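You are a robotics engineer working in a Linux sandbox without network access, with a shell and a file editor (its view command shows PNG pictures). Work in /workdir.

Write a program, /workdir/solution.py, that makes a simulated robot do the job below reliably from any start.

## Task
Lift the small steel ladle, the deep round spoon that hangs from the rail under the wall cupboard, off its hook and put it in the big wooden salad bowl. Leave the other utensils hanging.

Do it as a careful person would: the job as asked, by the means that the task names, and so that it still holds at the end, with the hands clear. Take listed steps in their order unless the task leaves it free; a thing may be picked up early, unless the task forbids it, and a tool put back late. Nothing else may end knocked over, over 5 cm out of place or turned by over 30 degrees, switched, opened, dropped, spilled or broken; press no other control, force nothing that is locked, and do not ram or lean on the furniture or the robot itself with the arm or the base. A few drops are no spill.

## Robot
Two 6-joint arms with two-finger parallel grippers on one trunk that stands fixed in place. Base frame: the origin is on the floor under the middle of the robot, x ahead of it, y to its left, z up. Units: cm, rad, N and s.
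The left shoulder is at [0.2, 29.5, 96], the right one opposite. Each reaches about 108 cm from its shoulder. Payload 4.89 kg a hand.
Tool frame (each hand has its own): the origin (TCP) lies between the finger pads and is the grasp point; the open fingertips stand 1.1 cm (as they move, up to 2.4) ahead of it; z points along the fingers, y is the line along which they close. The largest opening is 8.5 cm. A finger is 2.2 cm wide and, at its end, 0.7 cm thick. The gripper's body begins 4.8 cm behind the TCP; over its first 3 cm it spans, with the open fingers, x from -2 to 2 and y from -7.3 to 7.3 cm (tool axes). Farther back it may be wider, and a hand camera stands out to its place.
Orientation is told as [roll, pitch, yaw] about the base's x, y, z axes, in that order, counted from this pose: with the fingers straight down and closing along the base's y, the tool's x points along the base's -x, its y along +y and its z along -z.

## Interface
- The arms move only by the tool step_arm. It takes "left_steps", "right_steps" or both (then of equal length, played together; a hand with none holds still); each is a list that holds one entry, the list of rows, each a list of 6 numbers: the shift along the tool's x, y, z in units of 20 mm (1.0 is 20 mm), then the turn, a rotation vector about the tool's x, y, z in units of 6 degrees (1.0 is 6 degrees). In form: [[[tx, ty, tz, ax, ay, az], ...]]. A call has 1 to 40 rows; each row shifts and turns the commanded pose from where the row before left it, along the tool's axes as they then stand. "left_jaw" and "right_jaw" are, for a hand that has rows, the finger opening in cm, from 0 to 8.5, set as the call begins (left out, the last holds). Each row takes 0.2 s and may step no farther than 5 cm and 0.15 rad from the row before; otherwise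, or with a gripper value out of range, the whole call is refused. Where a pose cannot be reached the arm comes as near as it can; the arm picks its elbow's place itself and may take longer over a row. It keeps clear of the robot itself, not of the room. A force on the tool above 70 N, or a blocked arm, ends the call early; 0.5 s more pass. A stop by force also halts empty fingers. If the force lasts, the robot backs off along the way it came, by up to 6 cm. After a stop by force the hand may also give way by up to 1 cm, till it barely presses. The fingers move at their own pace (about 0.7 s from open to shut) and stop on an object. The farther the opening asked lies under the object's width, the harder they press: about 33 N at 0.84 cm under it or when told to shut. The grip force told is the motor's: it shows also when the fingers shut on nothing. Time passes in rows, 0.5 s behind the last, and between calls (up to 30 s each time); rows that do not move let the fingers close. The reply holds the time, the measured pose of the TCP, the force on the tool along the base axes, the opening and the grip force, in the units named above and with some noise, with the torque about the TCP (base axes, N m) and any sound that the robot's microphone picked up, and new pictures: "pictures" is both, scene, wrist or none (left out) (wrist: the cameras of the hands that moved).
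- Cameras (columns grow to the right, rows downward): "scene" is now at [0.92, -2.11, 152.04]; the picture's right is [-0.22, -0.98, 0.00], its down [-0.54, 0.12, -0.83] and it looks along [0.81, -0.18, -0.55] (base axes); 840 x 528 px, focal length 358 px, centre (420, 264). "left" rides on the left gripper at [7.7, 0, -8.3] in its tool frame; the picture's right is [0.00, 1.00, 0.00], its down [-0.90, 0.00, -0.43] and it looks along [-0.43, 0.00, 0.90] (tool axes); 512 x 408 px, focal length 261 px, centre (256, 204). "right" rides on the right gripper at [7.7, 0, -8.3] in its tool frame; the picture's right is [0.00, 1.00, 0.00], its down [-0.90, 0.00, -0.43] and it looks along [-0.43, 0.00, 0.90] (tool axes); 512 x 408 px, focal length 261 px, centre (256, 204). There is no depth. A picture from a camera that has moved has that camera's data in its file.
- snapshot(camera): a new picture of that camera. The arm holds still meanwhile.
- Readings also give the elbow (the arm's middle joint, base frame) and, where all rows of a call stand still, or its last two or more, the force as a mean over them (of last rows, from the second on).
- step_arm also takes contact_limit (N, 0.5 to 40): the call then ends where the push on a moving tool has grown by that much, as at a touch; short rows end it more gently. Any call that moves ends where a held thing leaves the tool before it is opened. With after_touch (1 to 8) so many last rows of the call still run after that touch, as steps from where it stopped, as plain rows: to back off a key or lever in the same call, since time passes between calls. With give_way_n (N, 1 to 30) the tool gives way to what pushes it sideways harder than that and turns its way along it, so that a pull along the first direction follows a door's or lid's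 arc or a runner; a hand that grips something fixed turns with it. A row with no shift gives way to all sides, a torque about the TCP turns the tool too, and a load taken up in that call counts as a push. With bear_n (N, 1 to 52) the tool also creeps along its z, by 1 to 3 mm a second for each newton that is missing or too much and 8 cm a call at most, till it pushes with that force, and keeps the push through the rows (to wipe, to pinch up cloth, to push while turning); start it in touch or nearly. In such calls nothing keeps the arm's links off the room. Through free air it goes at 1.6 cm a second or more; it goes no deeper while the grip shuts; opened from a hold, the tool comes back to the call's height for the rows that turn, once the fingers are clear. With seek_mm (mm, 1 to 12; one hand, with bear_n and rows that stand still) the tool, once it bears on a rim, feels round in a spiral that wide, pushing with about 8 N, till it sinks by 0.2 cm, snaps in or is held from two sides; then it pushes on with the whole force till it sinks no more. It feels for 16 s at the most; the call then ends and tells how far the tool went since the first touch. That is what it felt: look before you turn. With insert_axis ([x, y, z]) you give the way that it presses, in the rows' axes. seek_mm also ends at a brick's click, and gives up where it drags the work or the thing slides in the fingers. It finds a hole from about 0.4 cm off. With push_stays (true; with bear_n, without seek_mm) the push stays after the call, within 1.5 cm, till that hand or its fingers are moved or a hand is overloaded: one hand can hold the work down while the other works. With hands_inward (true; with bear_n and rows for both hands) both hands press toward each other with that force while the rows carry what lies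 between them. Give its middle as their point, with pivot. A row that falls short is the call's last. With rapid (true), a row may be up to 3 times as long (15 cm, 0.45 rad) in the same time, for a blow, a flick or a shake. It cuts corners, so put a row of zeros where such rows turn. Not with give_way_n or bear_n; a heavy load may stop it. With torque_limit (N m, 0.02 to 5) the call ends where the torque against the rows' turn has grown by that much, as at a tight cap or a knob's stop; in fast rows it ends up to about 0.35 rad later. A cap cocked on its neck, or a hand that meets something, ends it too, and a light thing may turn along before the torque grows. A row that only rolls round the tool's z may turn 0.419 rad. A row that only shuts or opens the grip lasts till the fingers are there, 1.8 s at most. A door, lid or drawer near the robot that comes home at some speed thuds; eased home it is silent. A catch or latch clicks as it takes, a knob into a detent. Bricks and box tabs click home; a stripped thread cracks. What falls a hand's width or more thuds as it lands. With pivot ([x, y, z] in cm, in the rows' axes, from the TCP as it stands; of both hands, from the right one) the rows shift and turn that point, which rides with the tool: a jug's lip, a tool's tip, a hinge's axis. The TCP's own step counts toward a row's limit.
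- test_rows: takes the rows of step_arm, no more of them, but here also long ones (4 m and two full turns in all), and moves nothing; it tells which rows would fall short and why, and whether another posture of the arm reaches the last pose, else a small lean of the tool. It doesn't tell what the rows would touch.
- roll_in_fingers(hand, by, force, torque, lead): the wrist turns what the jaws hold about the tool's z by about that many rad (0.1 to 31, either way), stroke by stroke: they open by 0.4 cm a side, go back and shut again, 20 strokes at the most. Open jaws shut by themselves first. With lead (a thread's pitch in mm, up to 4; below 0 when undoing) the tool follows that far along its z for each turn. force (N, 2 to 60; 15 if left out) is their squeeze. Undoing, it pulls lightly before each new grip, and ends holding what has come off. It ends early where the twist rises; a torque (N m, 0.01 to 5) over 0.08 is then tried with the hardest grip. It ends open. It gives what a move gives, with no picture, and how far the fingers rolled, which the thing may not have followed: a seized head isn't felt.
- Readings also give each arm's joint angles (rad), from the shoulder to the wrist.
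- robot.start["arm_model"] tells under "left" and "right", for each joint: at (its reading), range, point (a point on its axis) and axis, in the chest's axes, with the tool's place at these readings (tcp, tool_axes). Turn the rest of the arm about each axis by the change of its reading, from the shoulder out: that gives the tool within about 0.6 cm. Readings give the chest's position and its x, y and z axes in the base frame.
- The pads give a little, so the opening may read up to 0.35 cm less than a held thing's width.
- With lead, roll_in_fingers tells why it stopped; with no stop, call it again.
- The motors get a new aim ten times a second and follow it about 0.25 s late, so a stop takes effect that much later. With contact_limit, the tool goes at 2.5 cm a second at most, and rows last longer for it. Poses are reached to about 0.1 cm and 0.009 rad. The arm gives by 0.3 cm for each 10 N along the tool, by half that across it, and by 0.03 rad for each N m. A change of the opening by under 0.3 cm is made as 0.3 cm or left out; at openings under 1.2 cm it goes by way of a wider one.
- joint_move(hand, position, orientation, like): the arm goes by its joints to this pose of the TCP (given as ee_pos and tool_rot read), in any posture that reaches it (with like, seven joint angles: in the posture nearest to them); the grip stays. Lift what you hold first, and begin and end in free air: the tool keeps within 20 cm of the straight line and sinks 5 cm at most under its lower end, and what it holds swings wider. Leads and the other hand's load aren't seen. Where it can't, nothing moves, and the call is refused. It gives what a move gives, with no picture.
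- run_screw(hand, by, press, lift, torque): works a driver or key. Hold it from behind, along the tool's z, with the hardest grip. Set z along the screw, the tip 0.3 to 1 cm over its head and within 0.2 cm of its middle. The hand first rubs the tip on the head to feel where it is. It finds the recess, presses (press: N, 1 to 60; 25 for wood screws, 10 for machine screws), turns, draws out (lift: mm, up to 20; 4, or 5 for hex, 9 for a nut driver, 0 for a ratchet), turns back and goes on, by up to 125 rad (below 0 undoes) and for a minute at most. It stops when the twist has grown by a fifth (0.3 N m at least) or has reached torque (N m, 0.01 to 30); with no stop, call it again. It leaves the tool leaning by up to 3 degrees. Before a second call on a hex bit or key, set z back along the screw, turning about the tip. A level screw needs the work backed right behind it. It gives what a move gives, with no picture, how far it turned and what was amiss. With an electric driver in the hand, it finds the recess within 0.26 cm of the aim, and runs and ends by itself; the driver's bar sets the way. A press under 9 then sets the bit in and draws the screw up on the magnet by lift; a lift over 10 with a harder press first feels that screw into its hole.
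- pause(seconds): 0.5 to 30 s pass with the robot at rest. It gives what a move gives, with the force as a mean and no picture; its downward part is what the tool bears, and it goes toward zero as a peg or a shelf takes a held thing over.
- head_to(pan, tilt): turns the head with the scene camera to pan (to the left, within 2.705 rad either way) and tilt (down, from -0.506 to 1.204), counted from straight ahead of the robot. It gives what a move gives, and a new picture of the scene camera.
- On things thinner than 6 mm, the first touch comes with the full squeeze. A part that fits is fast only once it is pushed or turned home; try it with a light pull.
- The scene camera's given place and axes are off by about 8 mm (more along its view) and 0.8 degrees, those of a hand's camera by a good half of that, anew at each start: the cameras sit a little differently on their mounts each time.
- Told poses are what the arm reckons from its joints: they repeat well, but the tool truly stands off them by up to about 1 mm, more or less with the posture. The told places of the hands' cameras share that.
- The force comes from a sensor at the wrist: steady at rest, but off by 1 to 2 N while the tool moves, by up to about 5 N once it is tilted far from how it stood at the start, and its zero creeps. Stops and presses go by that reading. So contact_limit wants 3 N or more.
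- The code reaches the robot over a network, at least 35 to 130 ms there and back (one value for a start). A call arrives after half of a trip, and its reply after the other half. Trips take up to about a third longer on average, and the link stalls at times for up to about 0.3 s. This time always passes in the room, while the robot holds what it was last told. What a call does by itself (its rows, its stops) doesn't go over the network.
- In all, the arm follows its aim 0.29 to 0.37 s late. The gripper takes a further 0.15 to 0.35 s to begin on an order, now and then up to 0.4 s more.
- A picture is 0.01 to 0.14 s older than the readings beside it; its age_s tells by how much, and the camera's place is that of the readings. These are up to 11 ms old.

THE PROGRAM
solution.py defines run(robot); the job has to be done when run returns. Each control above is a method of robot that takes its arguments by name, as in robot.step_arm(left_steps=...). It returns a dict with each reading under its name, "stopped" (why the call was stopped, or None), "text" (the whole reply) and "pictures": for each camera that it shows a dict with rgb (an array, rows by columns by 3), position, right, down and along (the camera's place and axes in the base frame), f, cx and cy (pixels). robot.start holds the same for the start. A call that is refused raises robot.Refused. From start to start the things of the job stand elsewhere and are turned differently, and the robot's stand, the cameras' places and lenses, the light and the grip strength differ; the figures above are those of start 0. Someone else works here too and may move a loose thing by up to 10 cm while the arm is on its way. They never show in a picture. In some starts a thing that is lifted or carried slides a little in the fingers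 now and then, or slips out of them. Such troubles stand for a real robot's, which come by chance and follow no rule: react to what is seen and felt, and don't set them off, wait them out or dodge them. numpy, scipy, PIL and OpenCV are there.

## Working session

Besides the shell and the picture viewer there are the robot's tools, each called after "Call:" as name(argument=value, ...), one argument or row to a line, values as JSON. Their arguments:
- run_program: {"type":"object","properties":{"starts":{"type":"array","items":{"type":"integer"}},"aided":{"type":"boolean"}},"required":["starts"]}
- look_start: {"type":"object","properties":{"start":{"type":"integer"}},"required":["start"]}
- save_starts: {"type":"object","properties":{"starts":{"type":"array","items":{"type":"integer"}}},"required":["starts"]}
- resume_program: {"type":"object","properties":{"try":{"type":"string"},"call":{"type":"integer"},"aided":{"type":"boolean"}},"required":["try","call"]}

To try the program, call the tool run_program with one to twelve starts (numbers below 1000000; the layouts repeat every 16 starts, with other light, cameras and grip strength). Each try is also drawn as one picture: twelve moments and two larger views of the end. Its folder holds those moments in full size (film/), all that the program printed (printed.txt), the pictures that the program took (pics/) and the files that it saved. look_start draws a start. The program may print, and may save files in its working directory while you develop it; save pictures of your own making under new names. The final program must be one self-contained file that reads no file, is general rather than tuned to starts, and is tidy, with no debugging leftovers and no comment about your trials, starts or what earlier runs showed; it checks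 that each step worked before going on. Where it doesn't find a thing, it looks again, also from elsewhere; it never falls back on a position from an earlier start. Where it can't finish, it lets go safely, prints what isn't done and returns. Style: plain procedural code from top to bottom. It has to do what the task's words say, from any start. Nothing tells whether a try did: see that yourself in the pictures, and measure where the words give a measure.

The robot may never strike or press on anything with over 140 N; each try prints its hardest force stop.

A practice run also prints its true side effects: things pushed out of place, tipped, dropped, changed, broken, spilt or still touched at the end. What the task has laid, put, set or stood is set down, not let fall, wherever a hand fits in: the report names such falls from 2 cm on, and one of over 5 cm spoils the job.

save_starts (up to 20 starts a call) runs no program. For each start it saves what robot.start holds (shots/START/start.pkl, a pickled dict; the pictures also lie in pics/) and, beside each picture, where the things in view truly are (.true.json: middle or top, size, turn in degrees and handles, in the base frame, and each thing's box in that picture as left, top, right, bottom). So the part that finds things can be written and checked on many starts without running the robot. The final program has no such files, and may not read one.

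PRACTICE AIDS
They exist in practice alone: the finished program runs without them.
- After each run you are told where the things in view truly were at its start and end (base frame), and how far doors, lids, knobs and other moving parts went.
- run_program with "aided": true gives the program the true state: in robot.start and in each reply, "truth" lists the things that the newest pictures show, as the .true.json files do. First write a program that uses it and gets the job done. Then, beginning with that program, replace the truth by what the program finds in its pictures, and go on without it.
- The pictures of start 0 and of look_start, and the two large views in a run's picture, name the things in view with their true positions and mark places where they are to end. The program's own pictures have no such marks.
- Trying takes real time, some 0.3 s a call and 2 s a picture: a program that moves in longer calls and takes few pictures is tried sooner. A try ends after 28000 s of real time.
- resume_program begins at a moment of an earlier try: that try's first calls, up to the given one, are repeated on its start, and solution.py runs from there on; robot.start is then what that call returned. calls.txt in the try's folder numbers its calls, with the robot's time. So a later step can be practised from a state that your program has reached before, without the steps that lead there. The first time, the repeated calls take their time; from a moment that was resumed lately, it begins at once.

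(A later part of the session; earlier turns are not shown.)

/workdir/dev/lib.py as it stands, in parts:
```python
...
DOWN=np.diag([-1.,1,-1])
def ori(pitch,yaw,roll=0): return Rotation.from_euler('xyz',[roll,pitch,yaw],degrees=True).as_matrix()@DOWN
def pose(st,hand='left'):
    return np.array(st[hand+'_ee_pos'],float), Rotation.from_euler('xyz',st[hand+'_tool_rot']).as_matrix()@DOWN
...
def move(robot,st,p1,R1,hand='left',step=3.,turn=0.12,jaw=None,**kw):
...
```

View /workdir/runs/002_start4/film.png

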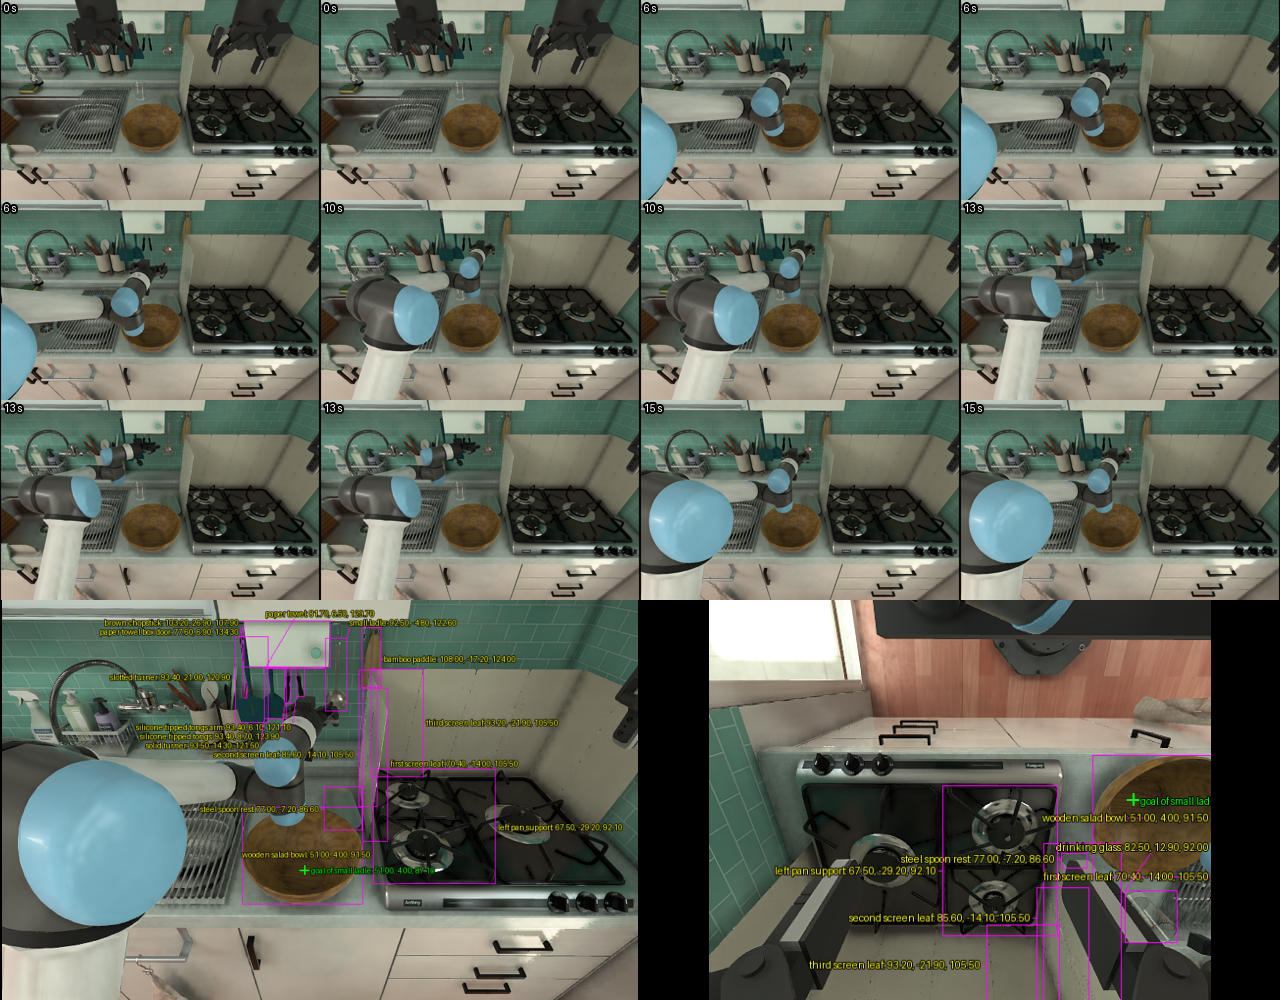

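```bash
cd /workdir; ls -R runs/002_start4 | head -60; cat runs/002_start4/calls.txt | cut -c1-200
```

```text
runs/002_start4:
calls.txt
film
film.png
pics
printed.txt
solution.py

runs/002_start4/film:
00_0s.png
01_0s.png
02_6s.png
03_6s.png
04_6s.png
05_10s.png
06_10s.png
07_13s.png
08_13s.png
09_13s.png
10_15s.png
11_15s.png

runs/002_start4/pics:
000_left.json
000_left.png
000_right.json
000_right.png
000_scene.json
000_scene.png
003_left.json
003_left.png
003_scene.json
003_scene.png
004_left.json
004_left.png
005_left.json
005_left.png
005_scene.json
005_scene.png
006_left.json
006_left.png
007_left.json
007_left.png
007_scene.json
007_scene.png
1 2.2 s step_arm
2 3.9 s step_arm
3 6.4 s step_arm
4 8.2 s step_arm
5 10.3 s step_arm
6 11.6 s step_arm
7 13.0 s step_arm
8 14.9 s step_arm
```

```bash
cd /workdir; python3 -c "
from PIL import Image
M=Image.new('RGB',(1536,1224))
for j,k in enumerate([4,5,6,7]):
    M.paste(Image.open(f'runs/002_start4/pics/00{k}_left.png').rotate(180).resize((768,612),Image.LANCZOS),(768*(j%2),612*(j//2)))
M.save('dev/z.png')
"
```

```text
(no output)
```

View /workdir/dev/z.png

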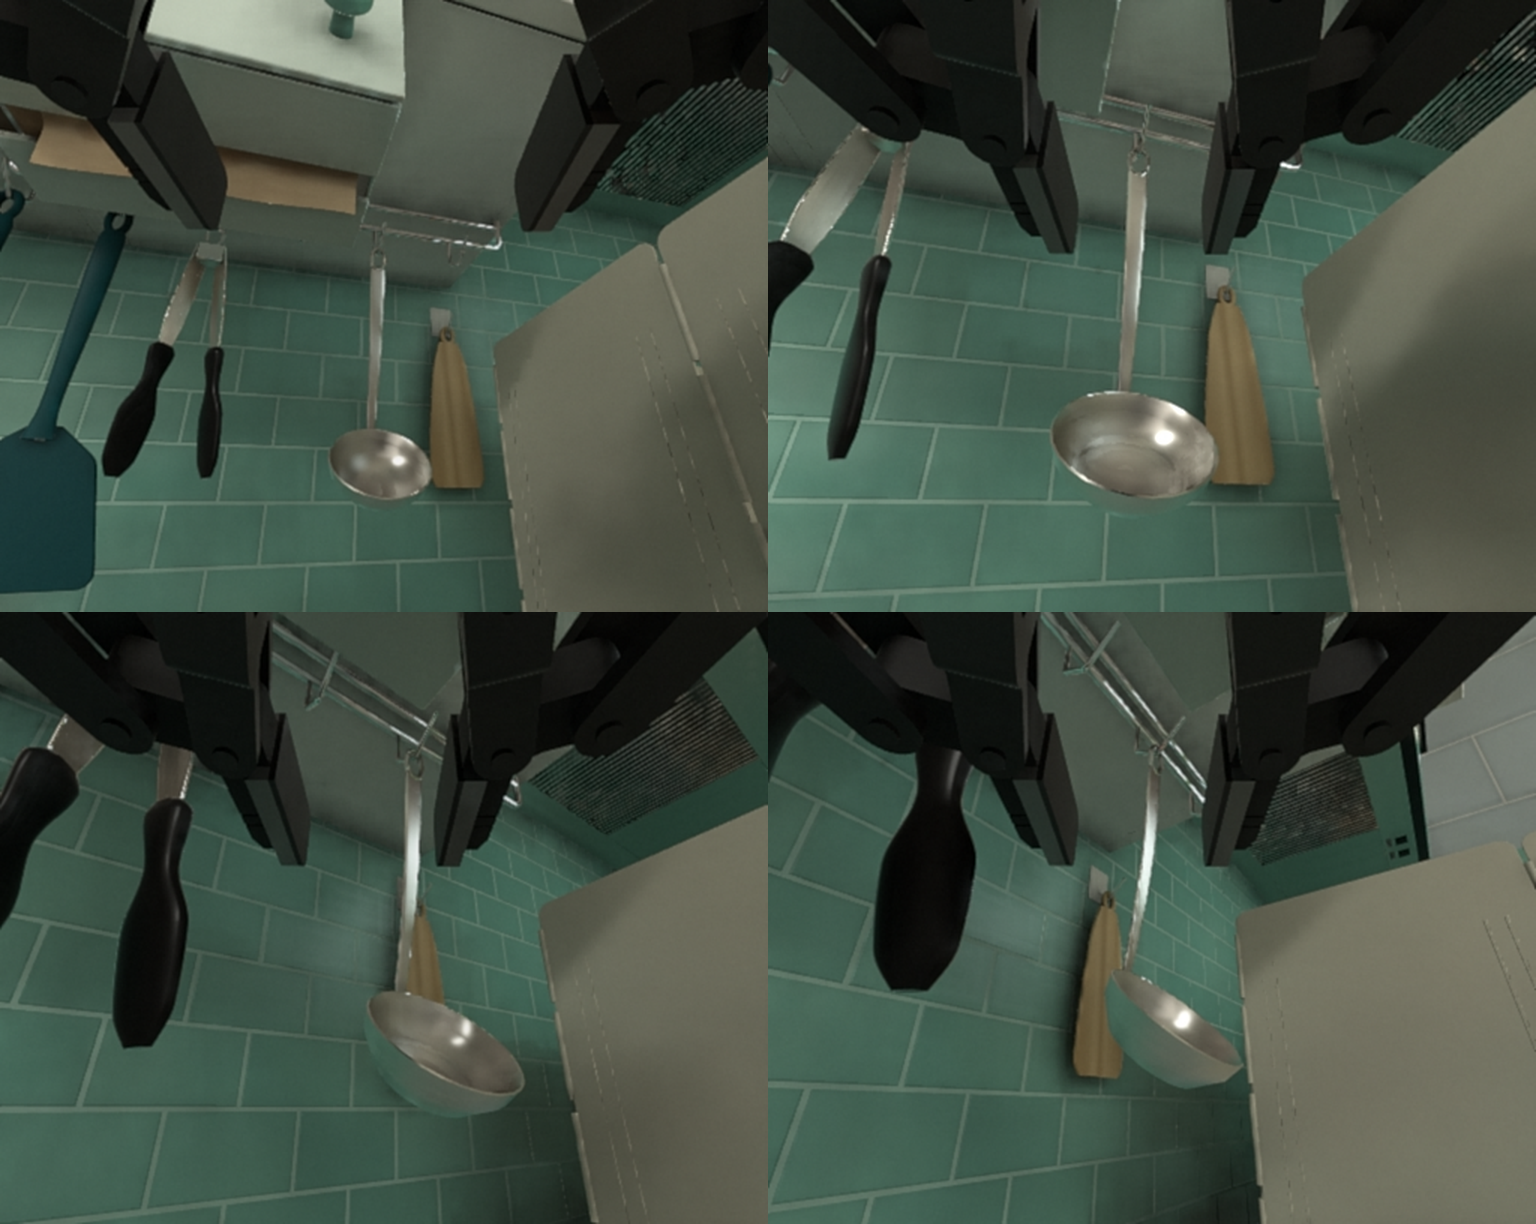

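```bash
cd /workdir; cat > dev/vis.py <<'EOF'
import json, numpy as np, cv2
from PIL import Image, ImageDraw
np.set_printoptions(precision=2,suppress=True,linewidth=160)
def load(path):
    d=json.load(open(path+'.json'))
    d={k:(np.array(v) if isinstance(v,list) else v) for k,v in d.items()}
    d['rgb']=np.array(Image.open(path+'.png').convert('RGB'))
    return d
def proj(c,P):
    d=np.asarray(P,float)-c['position']; z=d@c['along']
    return np.stack([c['cx']+c['f']*(d@c['right'])/z,c['cy']+c['f']*(d@c['down'])/z],-1)
def ray(c,u,v):
    r=c['along']+c['right']*(u-c['cx'])/c['f']+c['down']*(v-c['cy'])/c['f']; return r/np.linalg.norm(r)
def tri(obs):
    A=np.zeros((3,3));b=np.zeros(3)
    for c,u,v in obs:
        r=ray(c,u,v);M=np.eye(3)-np.outer(r,r);A+=M;b+=M@c['position']
    P=np.linalg.solve(A,b); return P,[proj(c,P)-[u,v] for c,u,v in obs]
def rect(c,origin,e1,e2,n1,n2,res):
    """view of the plane origin+a*e1+b*e2"""
    a,b=np.meshgrid((np.arange(n1)+.5)*res,(np.arange(n2)+.5)*res)
    P=np.array(origin)+a[...,None]*np.array(e1)+b[...,None]*np.array(e2)
    uv=(proj(c,P)-0.5).astype(np.float32)
    return cv2.remap(c['rgb'],uv[...,0],uv[...,1],cv2.INTER_CUBIC)
def grid(im,l1,l2,res,step=1):
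    I=Image.fromarray(im);D=ImageDraw.Draw(I,'RGBA')
    (a0,sa),(b0,sb)=l1,l2
    for k in range(-200,200,step):
        x=(k-a0)*sa/res
        if 0<=x<im.shape[1]: D.line([x,0,x,im.shape[0]],fill=(255,255,0,50));D.text((x+2,0),str(k))
        y=(k-b0)*sb/res
        if 0<=y<im.shape[0]: D.line([0,y,im.shape[1],y],fill=(255,255,0,50));D.text((0,y),str(k))
    return np.array(I)
EOF
cat > dev/t.py <<'EOF'
from vis import *
cs={k:load(f'/workdir/runs/002_start4/pics/00{k}_left') for k in [3,4,5,6,7]}
out=[]
for k in [6,7]:
    im=rect(cs[k],[89,-4.8,139],[1,0,0],[0,0,-1],400,900,0.03)
    out.append(grid(im,(89,1),(139,-1),0.03))
for k in [4,5]:
    im=rect(cs[k],[93.5,0.2,139],[0,-1,0],[0,0,-1],340,900,0.03)
    out.append(grid(im,(0.2,-1),(139,-1),0.03))
Image.fromarray(np.hstack(out)).save('z.png')
EOF
cd dev; python3 t.py
```

```text
(no output)
```

View /workdir/dev/z.png

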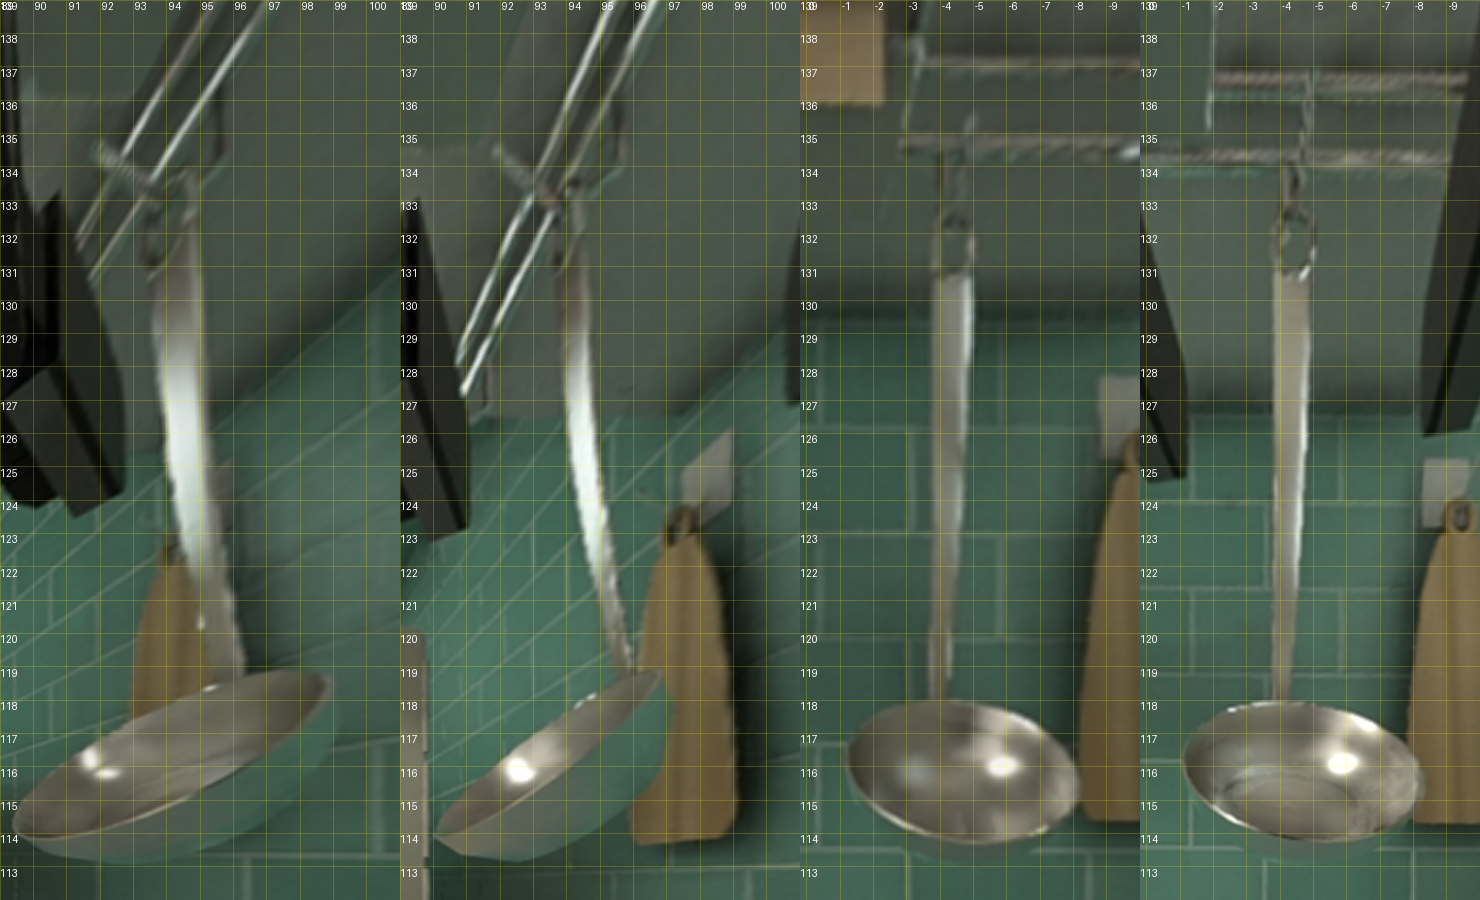

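```bash
cd /workdir; cat > dev/e2.py <<'EOF'
def tr(st,name): return np.array([t for t in st['truth'] if t['name']==name][0]['centre'])
def show(st):
    for t in st.get('truth',[]):
        if t['name'] in('small ladle','wooden salad bowl'): print('   ',st['time'],t['name'],t['centre'],t['yaw'],t['tilt'],t['foot_top_z'])
def run(robot):
    st=robot.start
    L=tr(st,'small ladle'); B=tr(st,'wooden salad bowl')
    st=move(robot,st,[32,-38,135],DOWN,'right')
    st=move(robot,st,[45,18,124],ori(-30,-15))
    R=ori(-90,-14); z=R[:,2]
    G=L+[2.0,0,-1.0]
    st=move(robot,st,G-30*z,R,pictures='both'); show(st)
    st=move(robot,st,G-16*z,R,pictures='wrist')
    st=move(robot,st,G-7*z,R,jaw=4,pictures='wrist')
    st=move(robot,st,G,R,step=1,pictures='both'); show(st)
    st=move(robot,st,G,R,jaw=0,pictures='both'); show(st)
    st=move(robot,st,G+[0,0,.5],R,step=.3,contact_limit=8)
    st=move(robot,st,G+[-2.3,0,2.4],R,step=.3,contact_limit=8,pictures='both'); show(st)
    st=move(robot,st,G+[-5,0.5,2.4],R,step=.5,contact_limit=8,pictures='both'); show(st)
    st=move(robot,st,G-20*z+[0,0,-2],R,step=2,pictures='both'); show(st)
    R=ori(-22,-14)
    st=move(robot,st,[B[0]+3,B[1],112],R,step=2,pictures='both'); show(st)
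    B=tr(st,'wooden salad bowl')
    h=np.array([z[0],z[1],0])
    st=move(robot,st,B+2.8*h+[0,0,4],R,step=2,pictures='both'); show(st)
    st=move(robot,st,B+2.8*h+[0,0,-3],R,step=.3,contact_limit=3,pictures='both'); show(st)
    p,_=pose(st)
    st=move(robot,st,p,R,jaw=3,pictures='both'); show(st)
    st=move(robot,st,p-20*R[:,2],R,step=2,pictures='both'); show(st)
EOF
cat dev/lib.py dev/e2.py > solution.py
```

```text
(no output)
```

Call:
run_program(
  starts=[4],
  aided=true,
)

```text
start 4: the program ran to its end; ended at 35 s after 16 calls; force stops 0; side effects: none; picture: runs/003_start4/film.png
truly, at the start (base frame, cm): small ladle middle [92.5, -4.8, 122.6], turned -90.0 degrees; wooden salad bowl middle [51.0, 4.0, 91.5], turned -90.0 degrees; paper towel box door middle [77.6, 6.9, 134.3], turned to 0.0 degrees (shut 0.0, open 100.0)
truly, at the end (base frame, cm): small ladle middle [54.1, 2.7, 92.1], turned -94.0 degrees; wooden salad bowl middle [51.0, 4.0, 91.5], turned -90.0 degrees; first screen leaf middle [70.4, -14.0, 105.5], turned to 0.0 degrees (shut 0.0, open 165.0); paper towel box door middle [77.6, 6.9, 134.3], turned to 0.0 degrees (shut 0.0, open 100.0); ninth rack link middle [68.1, 23.5, 86.4], turned to -0.0 degrees (shut 0.0, open 85.0); paper towel middle [81.7, 6.5, 129.7], its own corners [[83.6, 14.0, 127.7], [82.5, -0.6, 128.2], [78.4, -1.0, 130.1], [78.4, 14.0, 130.1]], 74% lying open; eighth rack link middle [68.1, 26.8, 86.4], turned to -0.0 degrees (shut 0.0, open 85.0); steel spoon rest middle [77.0, -7.2, 86.6], turned -82.0 degrees; seventh rack link middle [68.1, 30.1, 86.4], turned to 0.0 degrees (shut 0.0, open 85.0); drinking glass middle [82.5, 12.9, 92.0], turned -90.0 degrees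; sixth rack link middle [68.1, 33.4, 86.4], turned to -0.0 degrees (shut 0.0, open 85.0); second screen leaf middle [85.6, -14.1, 105.5], turned to 0.0 degrees (shut 0.0, open 85.0); left pan support middle [67.5, -29.2, 92.1], turned -90.0 degrees
truly, parts that move: paper towel box door turns from 0 (shut) to 100 (open) degrees: 0 at the start, 0 to 0 on the way, 0 at the end; ninth rack link turns from 0 (shut) to 85 (open) degrees: -0 at the start, -0 to -0 on the way, -0 at the end; first screen leaf turns from 0 (shut) to 165 (open) degrees: 0 at the start, 0 to 0 on the way, 0 at the end; silicone tipped tongs arm turns from 0 (shut) to 12 (open) degrees: -0 at the start, -0 to -0 on the way, -0 at the end; second screen leaf turns from 0 (shut) to 85 (open) degrees: 0 at the start, 0 to 0 on the way, 0 at the end; third screen leaf turns from 0 (shut) to 165 (open) degrees: -0 at the start, -0 to -0 on the way, -0 at the end; eighth rack link turns from 0 (shut) to 85 (open) degrees: -0 at the start, -0 to -0 on the way, -0 at the end; seventh rack link turns from 0 (shut) to 85 (open) degrees: 0 at the start, 0 to 0 on the way, 0 at the end
M [0.1, 0.28, -0.11] w 0.77 20.4 None
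    14.1 small ladle [92.5, -4.8, 122.6] -90.0 42 [112.1, 133.0]
    14.1 wooden salad bowl [51.0, 4.0, 91.5] -90.0 0 [86.0, 97.0]
move left [ 94.5  -4.8 122.1] -> [ 94.49  -4.77 122.08] rot err 0.004 F [-5.3, 2.1, 1.7] M [0.09, 0.4, -0.18] w 0.77 20.9 None
move left [ 92.2  -4.8 124. ] -> [ 92.2   -4.81 124.07] rot err 0.007 F [-5.8, 2.0, 1.6] M [0.1, 0.38, -0.16] w 0.77 20.9 None
    17.9 small ladle [90.2, -4.9, 125.1] -89.0 42 [114.7, 135.6]
    17.9 wooden salad bowl [51.0, 4.0, 91.5] -90.0 0 [86.0, 97.0]
move left [ 89.5  -4.3 124. ] -> [ 89.5   -4.33 123.95] rot err 0.007 F [-5.0, 1.9, 1.5] M [0.1, 0.38, -0.17] w 0.77 20.9 None
    19.9 small ladle [87.5, -4.4, 125.0] -90.0 42 [114.5, 135.5]
    19.9 wooden salad bowl [51.0, 4.0, 91.5] -90.0 0 [86.0, 97.0]
move left [ 75.09   0.04 119.6 ] -> [ 75.06   0.01 119.68] rot err 0.005 F [-5.5, 1.6, 0.9] M [0.07, 0.29, -0.12] w 0.48 17.6 None
    22.2 small ladle [76.5, 1.7, 120.8] 154.0 51 [110.4, 131.2]
    22.2 wooden salad bowl [51.0, 4.0, 91.5] -90.0 0 [86.0, 97.0]
move left [ 54.   4. 112.] -> [ 53.96   4.1  111.96] rot err 0.003 F [-1.6, 0.2, 0.7] M [0.01, -0.16, 0.01] w 0.48 17.9 None
    25.3 small ladle [55.8, 5.7, 111.4] 31.0 107 [105.9, 117.0]
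    25.3 wooden salad bowl [51.0, 4.0, 91.5] -90.0 0 [86.0, 97.0]
move left [53.72  3.32 95.5 ] -> [53.75  3.26 95.52] rot err 0.004 F [-2.3, 0.3, 1.7] M [-0.06, -0.31, 0.0] w 0.43 18.2 None
    27.8 small ladle [55.7, 4.7, 94.8] 102.0 93 [87.7, 101.8]
    27.8 wooden salad bowl [51.0, 4.0, 91.5] -90.0 0 [86.0, 97.0]
move left [53.72  3.32 88.5 ] -> [53.78  3.26 93.58] rot err 0.002 F [-1.3, 0.1, 0.3] M [0.01, -0.11, 0.01] w 0.43 17.4 stopped in row 9 (left hand): the force on the tool changed by as much as was asked; the commanded pose now lies on the row's line, as far along as the tool got
    30.2 small ladle [55.8, 4.8, 93.2] 127.0 79 [85.3, 101.2]
    30.2 wooden salad bowl [51.0, 4.0, 91.5] -90.0 0 [86.0, 97.0]
move left [53.78  3.26 93.58] -> [53.79  3.26 93.61] rot err 0.008 F [-1.4, -0.2, 1.0] M [0.05, -0.11, 0.02] w 3.0 0.1 None
    31.8 small ladle [54.1, 2.7, 92.1] -94.0 21 [82.6, 101.6]
    31.8 wooden salad bowl [51.0, 4.0, 91.5] -90.0 0 [86.0, 97.0]
move left [ 46.51   5.07 112.12] -> [ 46.5    5.06 112.14] rot err 0.002 F [-1.7, 0.3, 1.2] M [0.01, -0.13, -0.02] w 3.0 0.1 None
    34.5 small ladle [54.1, 2.7, 92.1] -94.0 21 [82.6, 101.6]
    34.5 wooden salad bowl [51.0, 4.0, 91.5] -90.0 0 [86.0, 97.0]
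```

```bash
cd /workdir; cat runs/003_start4/printed.txt | head -12; ls runs/003_start4/pics | grep png | tr '\n' ' '; python3 -c "
from PIL import Image
M=Image.new('RGB',(1536,816))
for j,k in enumerate([6,7,10]):
    M.paste(Image.open(f'runs/003_start4/pics/{k:03d}_left.png').rotate(180),(512*j,0))
for j,k in enumerate([7,10,11]):
    M.paste(Image.open(f'runs/003_start4/pics/{k:03d}_scene.png').crop((320,20,320+256,20+204)).resize((512,408),Image.LANCZOS),(512*j,408))
M.save('dev/z.png')
"
```

```text
move right [ 32 -38 135] -> [ 32.   -37.93 134.99] rot err 0.002 F [0.4, 0.7, 0.2] M [-0.11, 0.06, 0.01] w 8.52 0.0 None
move left [ 45  18 124] -> [ 44.98  18.04 124.03] rot err 0.006 F [-2.4, -0.1, 1.4] M [0.05, -0.19, 0.05] w 8.52 0.0 None
move left [ 65.39   2.46 121.6 ] -> [ 65.35   2.43 121.75] rot err 0.005 F [-5.3, 1.5, 1.8] M [0.09, 0.35, -0.09] w 8.52 0.0 None
    6.4 small ladle [92.5, -4.8, 122.6] -90.0 42 [112.2, 132.9]
    6.4 wooden salad bowl [51.0, 4.0, 91.5] -90.0 0 [86.0, 97.0]
move left [ 78.98  -0.93 121.6 ] -> [ 79.13  -0.92 121.62] rot err 0.004 F [-5.2, 2.5, 1.7] M [0.08, 0.34, -0.21] w 8.52 0.1 None
move left [ 87.71  -3.11 121.6 ] -> [ 87.62  -3.15 121.66] rot err 0.005 F [-5.6, 1.8, 1.4] M [0.06, 0.29, -0.11] w 4.01 0.0 None
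move left [ 94.5  -4.8 121.6] -> [ 94.44  -4.78 121.64] rot err 0.005 F [-5.7, 2.1, 1.9] M [0.08, 0.36, -0.17] w 4.01 0.1 None
    12.5 small ladle [92.5, -4.8, 122.6] -90.0 42 [112.2, 132.9]
    12.5 wooden salad bowl [51.0, 4.0, 91.5] -90.0 0 [86.0, 97.0]
move left [ 94.5  -4.8 121.6] -> [ 94.54  -4.78 121.54] rot err 0.005 F [-6.4, 1.8, 1.7] M [0.1, 0.28, -0.11] w 0.77 20.4 None
    14.1 small ladle [92.5, -4.8, 122.6] -90.0 42 [112.1, 133.0]
000_left.png 000_right.png 000_scene.png 003_left.png 003_scene.png 004_left.png 005_left.png 006_left.png 006_scene.png 007_left.png 007_scene.png 009_left.png 009_scene.png 010_left.png 010_scene.png 011_left.png 011_scene.png 012_left.png 012_scene.png 013_left.png 013_scene.png 014_left.png 014_scene.png 015_left.png 015_scene.png 016_left.png 016_scene.png 
```

View /workdir/dev/z.png

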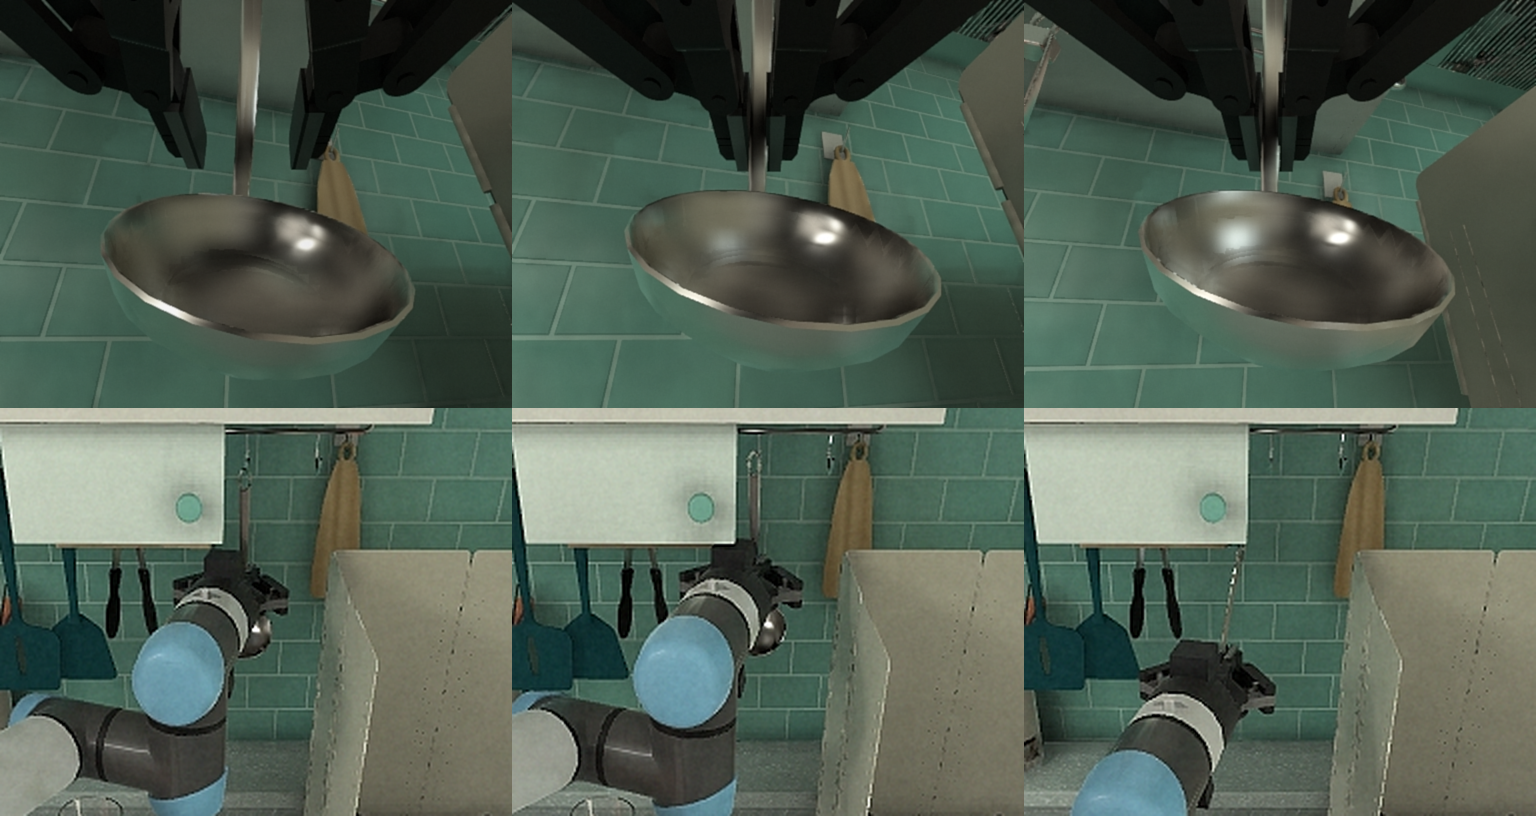

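```bash
cd /workdir; cat > dev/e3.py <<'EOF'
def tr(st,name): return np.array([t for t in st['truth'] if t['name']==name][0]['centre'])
def run(robot):
    st=robot.start
    B=tr(st,'wooden salad bowl')
    st=move(robot,st,[32,-38,135],DOWN,'right')
    st=move(robot,st,[40,0,125],ori(0,-90),jaw=3)
    st=robot.head_to(pan=0.0,tilt=0.35)
    st=move(robot,st,[40,0,125],ori(0,0),jaw=3)
    st=robot.snapshot(camera='scene')
    st=move(robot,st,[B[0],B[1],105],DOWN,jaw=0)
    for r,z0 in [(0,92),(3,92),(5,92.5),(7,94),(9,96),(11,99),(12.3,101)]:
        st=move(robot,st,[B[0],B[1]+r*0,z0+3]+np.array([-r,0,0]),ori(0,90))
        st=move(robot,st,[B[0]-r,B[1],87],ori(0,90),step=.2,contact_limit=3)
        p,R=pose(st)
        st=move(robot,st,p+[0,0,5],R)
EOF
cat dev/lib.py dev/e3.py > solution.py
```

```text
(no output)
```

Call:
run_program(
  starts=[4],
  aided=true,
)

```text
start 4: the program crashed; ended at 11 s after 5 calls; force stops 0; side effects: none; picture: runs/004_start4/film.png
truly, at the start (base frame, cm): small ladle middle [92.5, -4.8, 122.6], turned -90.0 degrees; wooden salad bowl middle [51.0, 4.0, 91.5], turned -90.0 degrees; paper towel box door middle [77.6, 6.9, 134.3], turned to 0.0 degrees (shut 0.0, open 100.0)
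truly, at the end (base frame, cm): wooden salad bowl middle [51.0, 4.0, 91.5], turned -90.0 degrees; first screen leaf middle [70.4, -14.0, 105.5], turned to 0.0 degrees (shut 0.0, open 165.0); paper towel box door middle [77.6, 6.9, 134.3], turned to 0.0 degrees (shut 0.0, open 100.0)
truly, parts that move: paper towel box door turns from 0 (shut) to 100 (open) degrees: 0 at the start, 0 to 0 on the way, 0 at the end; first screen leaf turns from 0 (shut) to 165 (open) degrees: 0 at the start, 0 to 0 on the way, 0 at the end
move right [ 32 -38 135] -> [ 32.   -37.93 134.99] rot err 0.002 F [0.4, 0.7, 0.2] M [-0.11, 0.06, 0.01] w 8.52 0.0 None
move left [ 40   0 125] -> [ 39.95  -0.05 124.99] rot err 0.003 F [0.2, 0.3, 0.2] M [-0.04, 0.04, 0.0] w 3.0 0.0 None
move left [ 40   0 125] -> [ 39.95  -0.03 125.02] rot err 0.005 F [-0.4, 0.0, 0.6] M [0.0, -0.04, 0.01] w 3.0 0.1 None
Traceback (most recent call last):
  File "solution.py", line 35, in run
    st=move(robot,st,[B[0],B[1],105],DOWN,jaw=0)
  File "solution.py", line 17, in move
    p,R=pose(st,hand)
        ~~~~^^^^^^^^^
  File "solution.py", line 7, in pose
    return np.array(st[hand+'_ee_pos'],float), Rotation.from_euler('xyz',st[hand+'_tool_rot']).as_matrix()@DOWN
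                    ~~^^^^^^^^^^^^^^^^
KeyError: 'left_ee_pos'
```

```bash
cd /workdir; sed -i "s/    st=robot.snapshot(camera='scene')/    s=robot.snapshot(camera='scene'); print(s.keys(), s['text'])/" dev/e3.py; cat dev/lib.py dev/e3.py > solution.py
```

```text
(no output)
```

Call:
run_program(
  starts=[4],
  aided=true,
)

```text
start 4: the program ran to its end; ended at 55 s after 28 calls; force stops 0; side effects: none; picture: runs/005_start4/film.png
truly, at the start (base frame, cm): small ladle middle [92.5, -4.8, 122.6], turned -90.0 degrees; wooden salad bowl middle [51.0, 4.0, 91.5], turned -90.0 degrees; paper towel box door middle [77.6, 6.9, 134.3], turned to 0.0 degrees (shut 0.0, open 100.0)
truly, at the end (base frame, cm): small ladle middle [92.5, -4.8, 122.6], turned -90.0 degrees; wooden salad bowl middle [53.1, 11.0, 91.5], turned -94.0 degrees; first screen leaf middle [70.4, -14.0, 105.5], turned to 0.0 degrees (shut 0.0, open 165.0); ninth rack link middle [68.1, 23.5, 86.4], turned to -0.0 degrees (shut 0.0, open 85.0); eighth rack link middle [68.1, 26.8, 86.4], turned to -0.0 degrees (shut 0.0, open 85.0); seventh rack link middle [68.1, 30.1, 86.4], turned to 0.0 degrees (shut 0.0, open 85.0); steel spoon rest middle [77.0, -7.2, 86.6], turned -82.0 degrees; sixth rack link middle [68.1, 33.4, 86.4], turned to -0.0 degrees (shut 0.0, open 85.0); left pan support middle [67.5, -29.2, 92.1], turned -90.0 degrees
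truly, parts that move: paper towel box door turns from 0 (shut) to 100 (open) degrees: 0 at the start, 0 to 0 on the way, 0 at the end; first screen leaf turns from 0 (shut) to 165 (open) degrees: 0 at the start, 0 to 0 on the way, 0 at the end; ninth rack link turns from 0 (shut) to 85 (open) degrees: -0 at the start, -0 to -0 on the way, -0 at the end; eighth rack link turns from 0 (shut) to 85 (open) degrees: -0 at the start, -0 to -0 on the way, -0 at the end; seventh rack link turns from 0 (shut) to 85 (open) degrees: 0 at the start, 0 to 0 on the way, 0 at the end; sixth rack link turns from 0 (shut) to 85 (open) degrees: -0 at the start, -0 to -0 on the way, -0 at the end; second screen leaf turns from 0 (shut) to 85 (open) degrees: 0 at the start, 0 to 0 on the way, 0 at the end; fifth rack link turns from 0 (shut) to 85 (open) degrees: -0 at the start, -0 to -0 on the way, -0 at the end
left [46.  4. 87.] -> [46.05  3.98 94.93] rot err 0.007 F [-0.7, -0.1, 0.6] M [0.0, -0.05, 0.02] w 0.0 16.6 stopped in row 5 (left hand): the force on the tool changed by as much as was asked; the commanded pose now lies on the row's line, as far along as the tool got
move left [46.05  3.98 99.93] -> [46.04  3.98 99.94] rot err 0.001 F [0.2, -0.7, -0.3] M [0.09, 0.03, 0.0] w 0.0 16.9 None
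move left [44.  4. 97.] -> [44.03  4.02 97.11] rot err 0.004 F [2.2, 0.9, 2.3] M [0.06, -0.02, -0.01] w 0.0 16.2 None
move left [44.  4. 87.] -> [44.02  4.08 97.09] rot err 0.004 F [1.4, 1.0, 2.8] M [0.13, -0.05, -0.02] w 0.0 15.9 stopped in row 3 (left hand): the force on the tool changed by as much as was asked; the commanded pose now lies on the row's line, as far along as the tool got
move left [ 44.02   4.08 102.09] -> [ 44.01   4.08 101.95] rot err 0.000 F [0.0, -0.4, -0.5] M [0.04, 0.0, -0.01] w 0.0 16.0 None
move left [42.  4. 99.] -> [42.01  3.93 99.26] rot err 0.004 F [0.6, -0.6, 5.6] M [-0.01, -0.08, -0.01] w 0.0 11.1 None
move left [42.  4. 87.] -> [42.02  3.94 99.35] rot err 0.003 F [1.0, 0.2, 3.7] M [0.13, -0.06, 0.02] w 0.0 16.1 stopped in row 2 (left hand): the force on the tool changed by as much as was asked; the commanded pose now lies on the row's line, as far along as the tool got
move left [ 42.02   3.94 104.35] -> [ 41.95   3.94 104.26] rot err 0.002 F [-0.5, -0.3, -0.3] M [0.04, -0.08, 0.0] w 0.0 15.8 None
move left [ 40.   4. 102.] -> [ 40.     4.01 101.94] rot err 0.003 F [0.1, 0.0, 0.1] M [0.01, 0.03, 0.02] w 0.0 16.3 None
move left [40.  4. 87.] -> [40.03  3.98 99.38] rot err 0.003 F [-0.7, -0.5, 0.1] M [0.03, -0.08, 0.0] w 0.0 16.2 stopped in row 16 (left hand): the force on the tool changed by as much as was asked; the commanded pose now lies on the row's line, as far along as the tool got
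move left [ 40.03   3.98 104.38] -> [ 40.03   4.   104.39] rot err 0.001 F [0.1, 0.0, -0.1] M [0.0, 0.01, -0.02] w 0.0 16.2 None
move left [ 38.7   4.  104. ] -> [ 38.72   4.   103.97] rot err 0.003 F [0.1, -0.4, 0.1] M [0.06, 0.04, 0.0] w 0.0 16.7 None
move left [38.7  4.  87. ] -> [38.73  3.96 95.25] rot err 0.005 F [-0.7, -0.6, 1.8] M [0.08, -0.04, 0.02] w 0.0 16.4 stopped in row 6 (left hand): the force on the tool changed by as much as was asked; the commanded pose now lies on the row's line, as far along as the tool got
move left [ 38.73   3.96 100.25] -> [ 38.72   3.98 100.3 ] rot err 0.002 F [-0.7, -0.9, -0.2] M [0.14, -0.09, -0.02] w 0.0 15.9 None
```

```bash
cd /workdir; head -16 runs/005_start4/printed.txt | cut -c1-150; ls runs/005_start4/pics runs/005_start4/film | grep png | tr '\n' ' '; python3 -c "
from PIL import Image
import glob
M=Image.new('RGB',(1500,900))
f=sorted(glob.glob('runs/005_start4/pics/*scene.png'))[1:]
for j,k in enumerate(f):
    M.paste(Image.open(k).crop((270,120,570,480)).resize((750,900),Image.LANCZOS),(750*j,0))
M.save('dev/z.png')
"
```

```text
move right [ 32 -38 135] -> [ 32.   -37.93 134.99] rot err 0.002 F [0.4, 0.7, 0.2] M [-0.11, 0.06, 0.01] w 8.52 0.0 None
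move left [ 40   0 125] -> [ 39.95  -0.05 124.99] rot err 0.003 F [0.2, 0.3, 0.2] M [-0.04, 0.04, 0.0] w 3.0 0.0 None
move left [ 40   0 125] -> [ 39.95  -0.03 125.02] rot err 0.004 F [-0.4, -0.3, 0.4] M [0.05, -0.05, 0.01] w 3.0 0.1 None
dict_keys(['stopped', 'text', 'taken', 'truth', 'pictures']) taken
move left [ 51.   4. 105.] -> [ 50.92   4.08 104.99] rot err 0.003 F [-0.2, -0.5, 0.5] M [0.07, -0.03, 0.0] w 0.0 16.0 None
move left [51.  4. 95.] -> [51.07  3.91 95.05] rot err 0.000 F [0.0, -0.5, 0.3] M [0.07, 0.0, 0.01] w 0.0 16.6 None
move left [51.  4. 87.] -> [51.04  3.98 92.12] rot err 0.002 F [-0.5, 0.3, 0.4] M [0.02, -0.06, 0.0] w 0.0 16.0 stopped in row 17 (left hand): the for
move left [51.04  3.98 97.12] -> [51.02  3.97 97.13] rot err 0.002 F [-0.1, -0.2, -0.4] M [0.02, -0.01, 0.0] w 0.0 16.1 None
move left [48.  4. 95.] -> [48.04  3.96 95.02] rot err 0.004 F [-0.4, -0.7, -0.2] M [0.09, -0.05, 0.0] w 0.0 16.1 None
move left [48.  4. 87.] -> [48.03  3.98 93.46] rot err 0.007 F [0.2, -0.3, 0.7] M [0.1, 0.01, 0.02] w 0.0 16.5 stopped in row 10 (left hand): the forc
move left [48.03  3.98 98.46] -> [47.99  3.99 98.43] rot err 0.002 F [-0.4, -0.3, 0.0] M [0.05, -0.05, 0.0] w 0.0 16.3 None
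move left [46.   4.  95.5] -> [46.06  3.95 95.52] rot err 0.007 F [0.0, -0.4, -0.3] M [0.07, 0.0, 0.02] w 0.0 16.2 None
move left [46.  4. 87.] -> [46.05  3.98 94.93] rot err 0.007 F [-0.7, -0.1, 0.6] M [0.0, -0.05, 0.02] w 0.0 16.6 stopped in row 5 (left hand): the for
move left [46.05  3.98 99.93] -> [46.04  3.98 99.94] rot err 0.001 F [0.2, -0.7, -0.3] M [0.09, 0.03, 0.0] w 0.0 16.9 None
move left [44.  4. 97.] -> [44.03  4.02 97.11] rot err 0.004 F [2.2, 0.9, 2.3] M [0.06, -0.02, -0.01] w 0.0 16.2 None
move left [44.  4. 87.] -> [44.02  4.08 97.09] rot err 0.004 F [1.4, 1.0, 2.8] M [0.13, -0.05, -0.02] w 0.0 15.9 stopped in row 3 (left hand): the for
00_0s.png 01_6s.png 02_7s.png 03_11s.png 04_16s.png 05_21s.png 06_28s.png 07_33s.png 08_38s.png 09_44s.png 10_52s.png 11_55s.png 000_left.png 000_right.png 000_scene.png 004_scene.png 006_scene.png 
```

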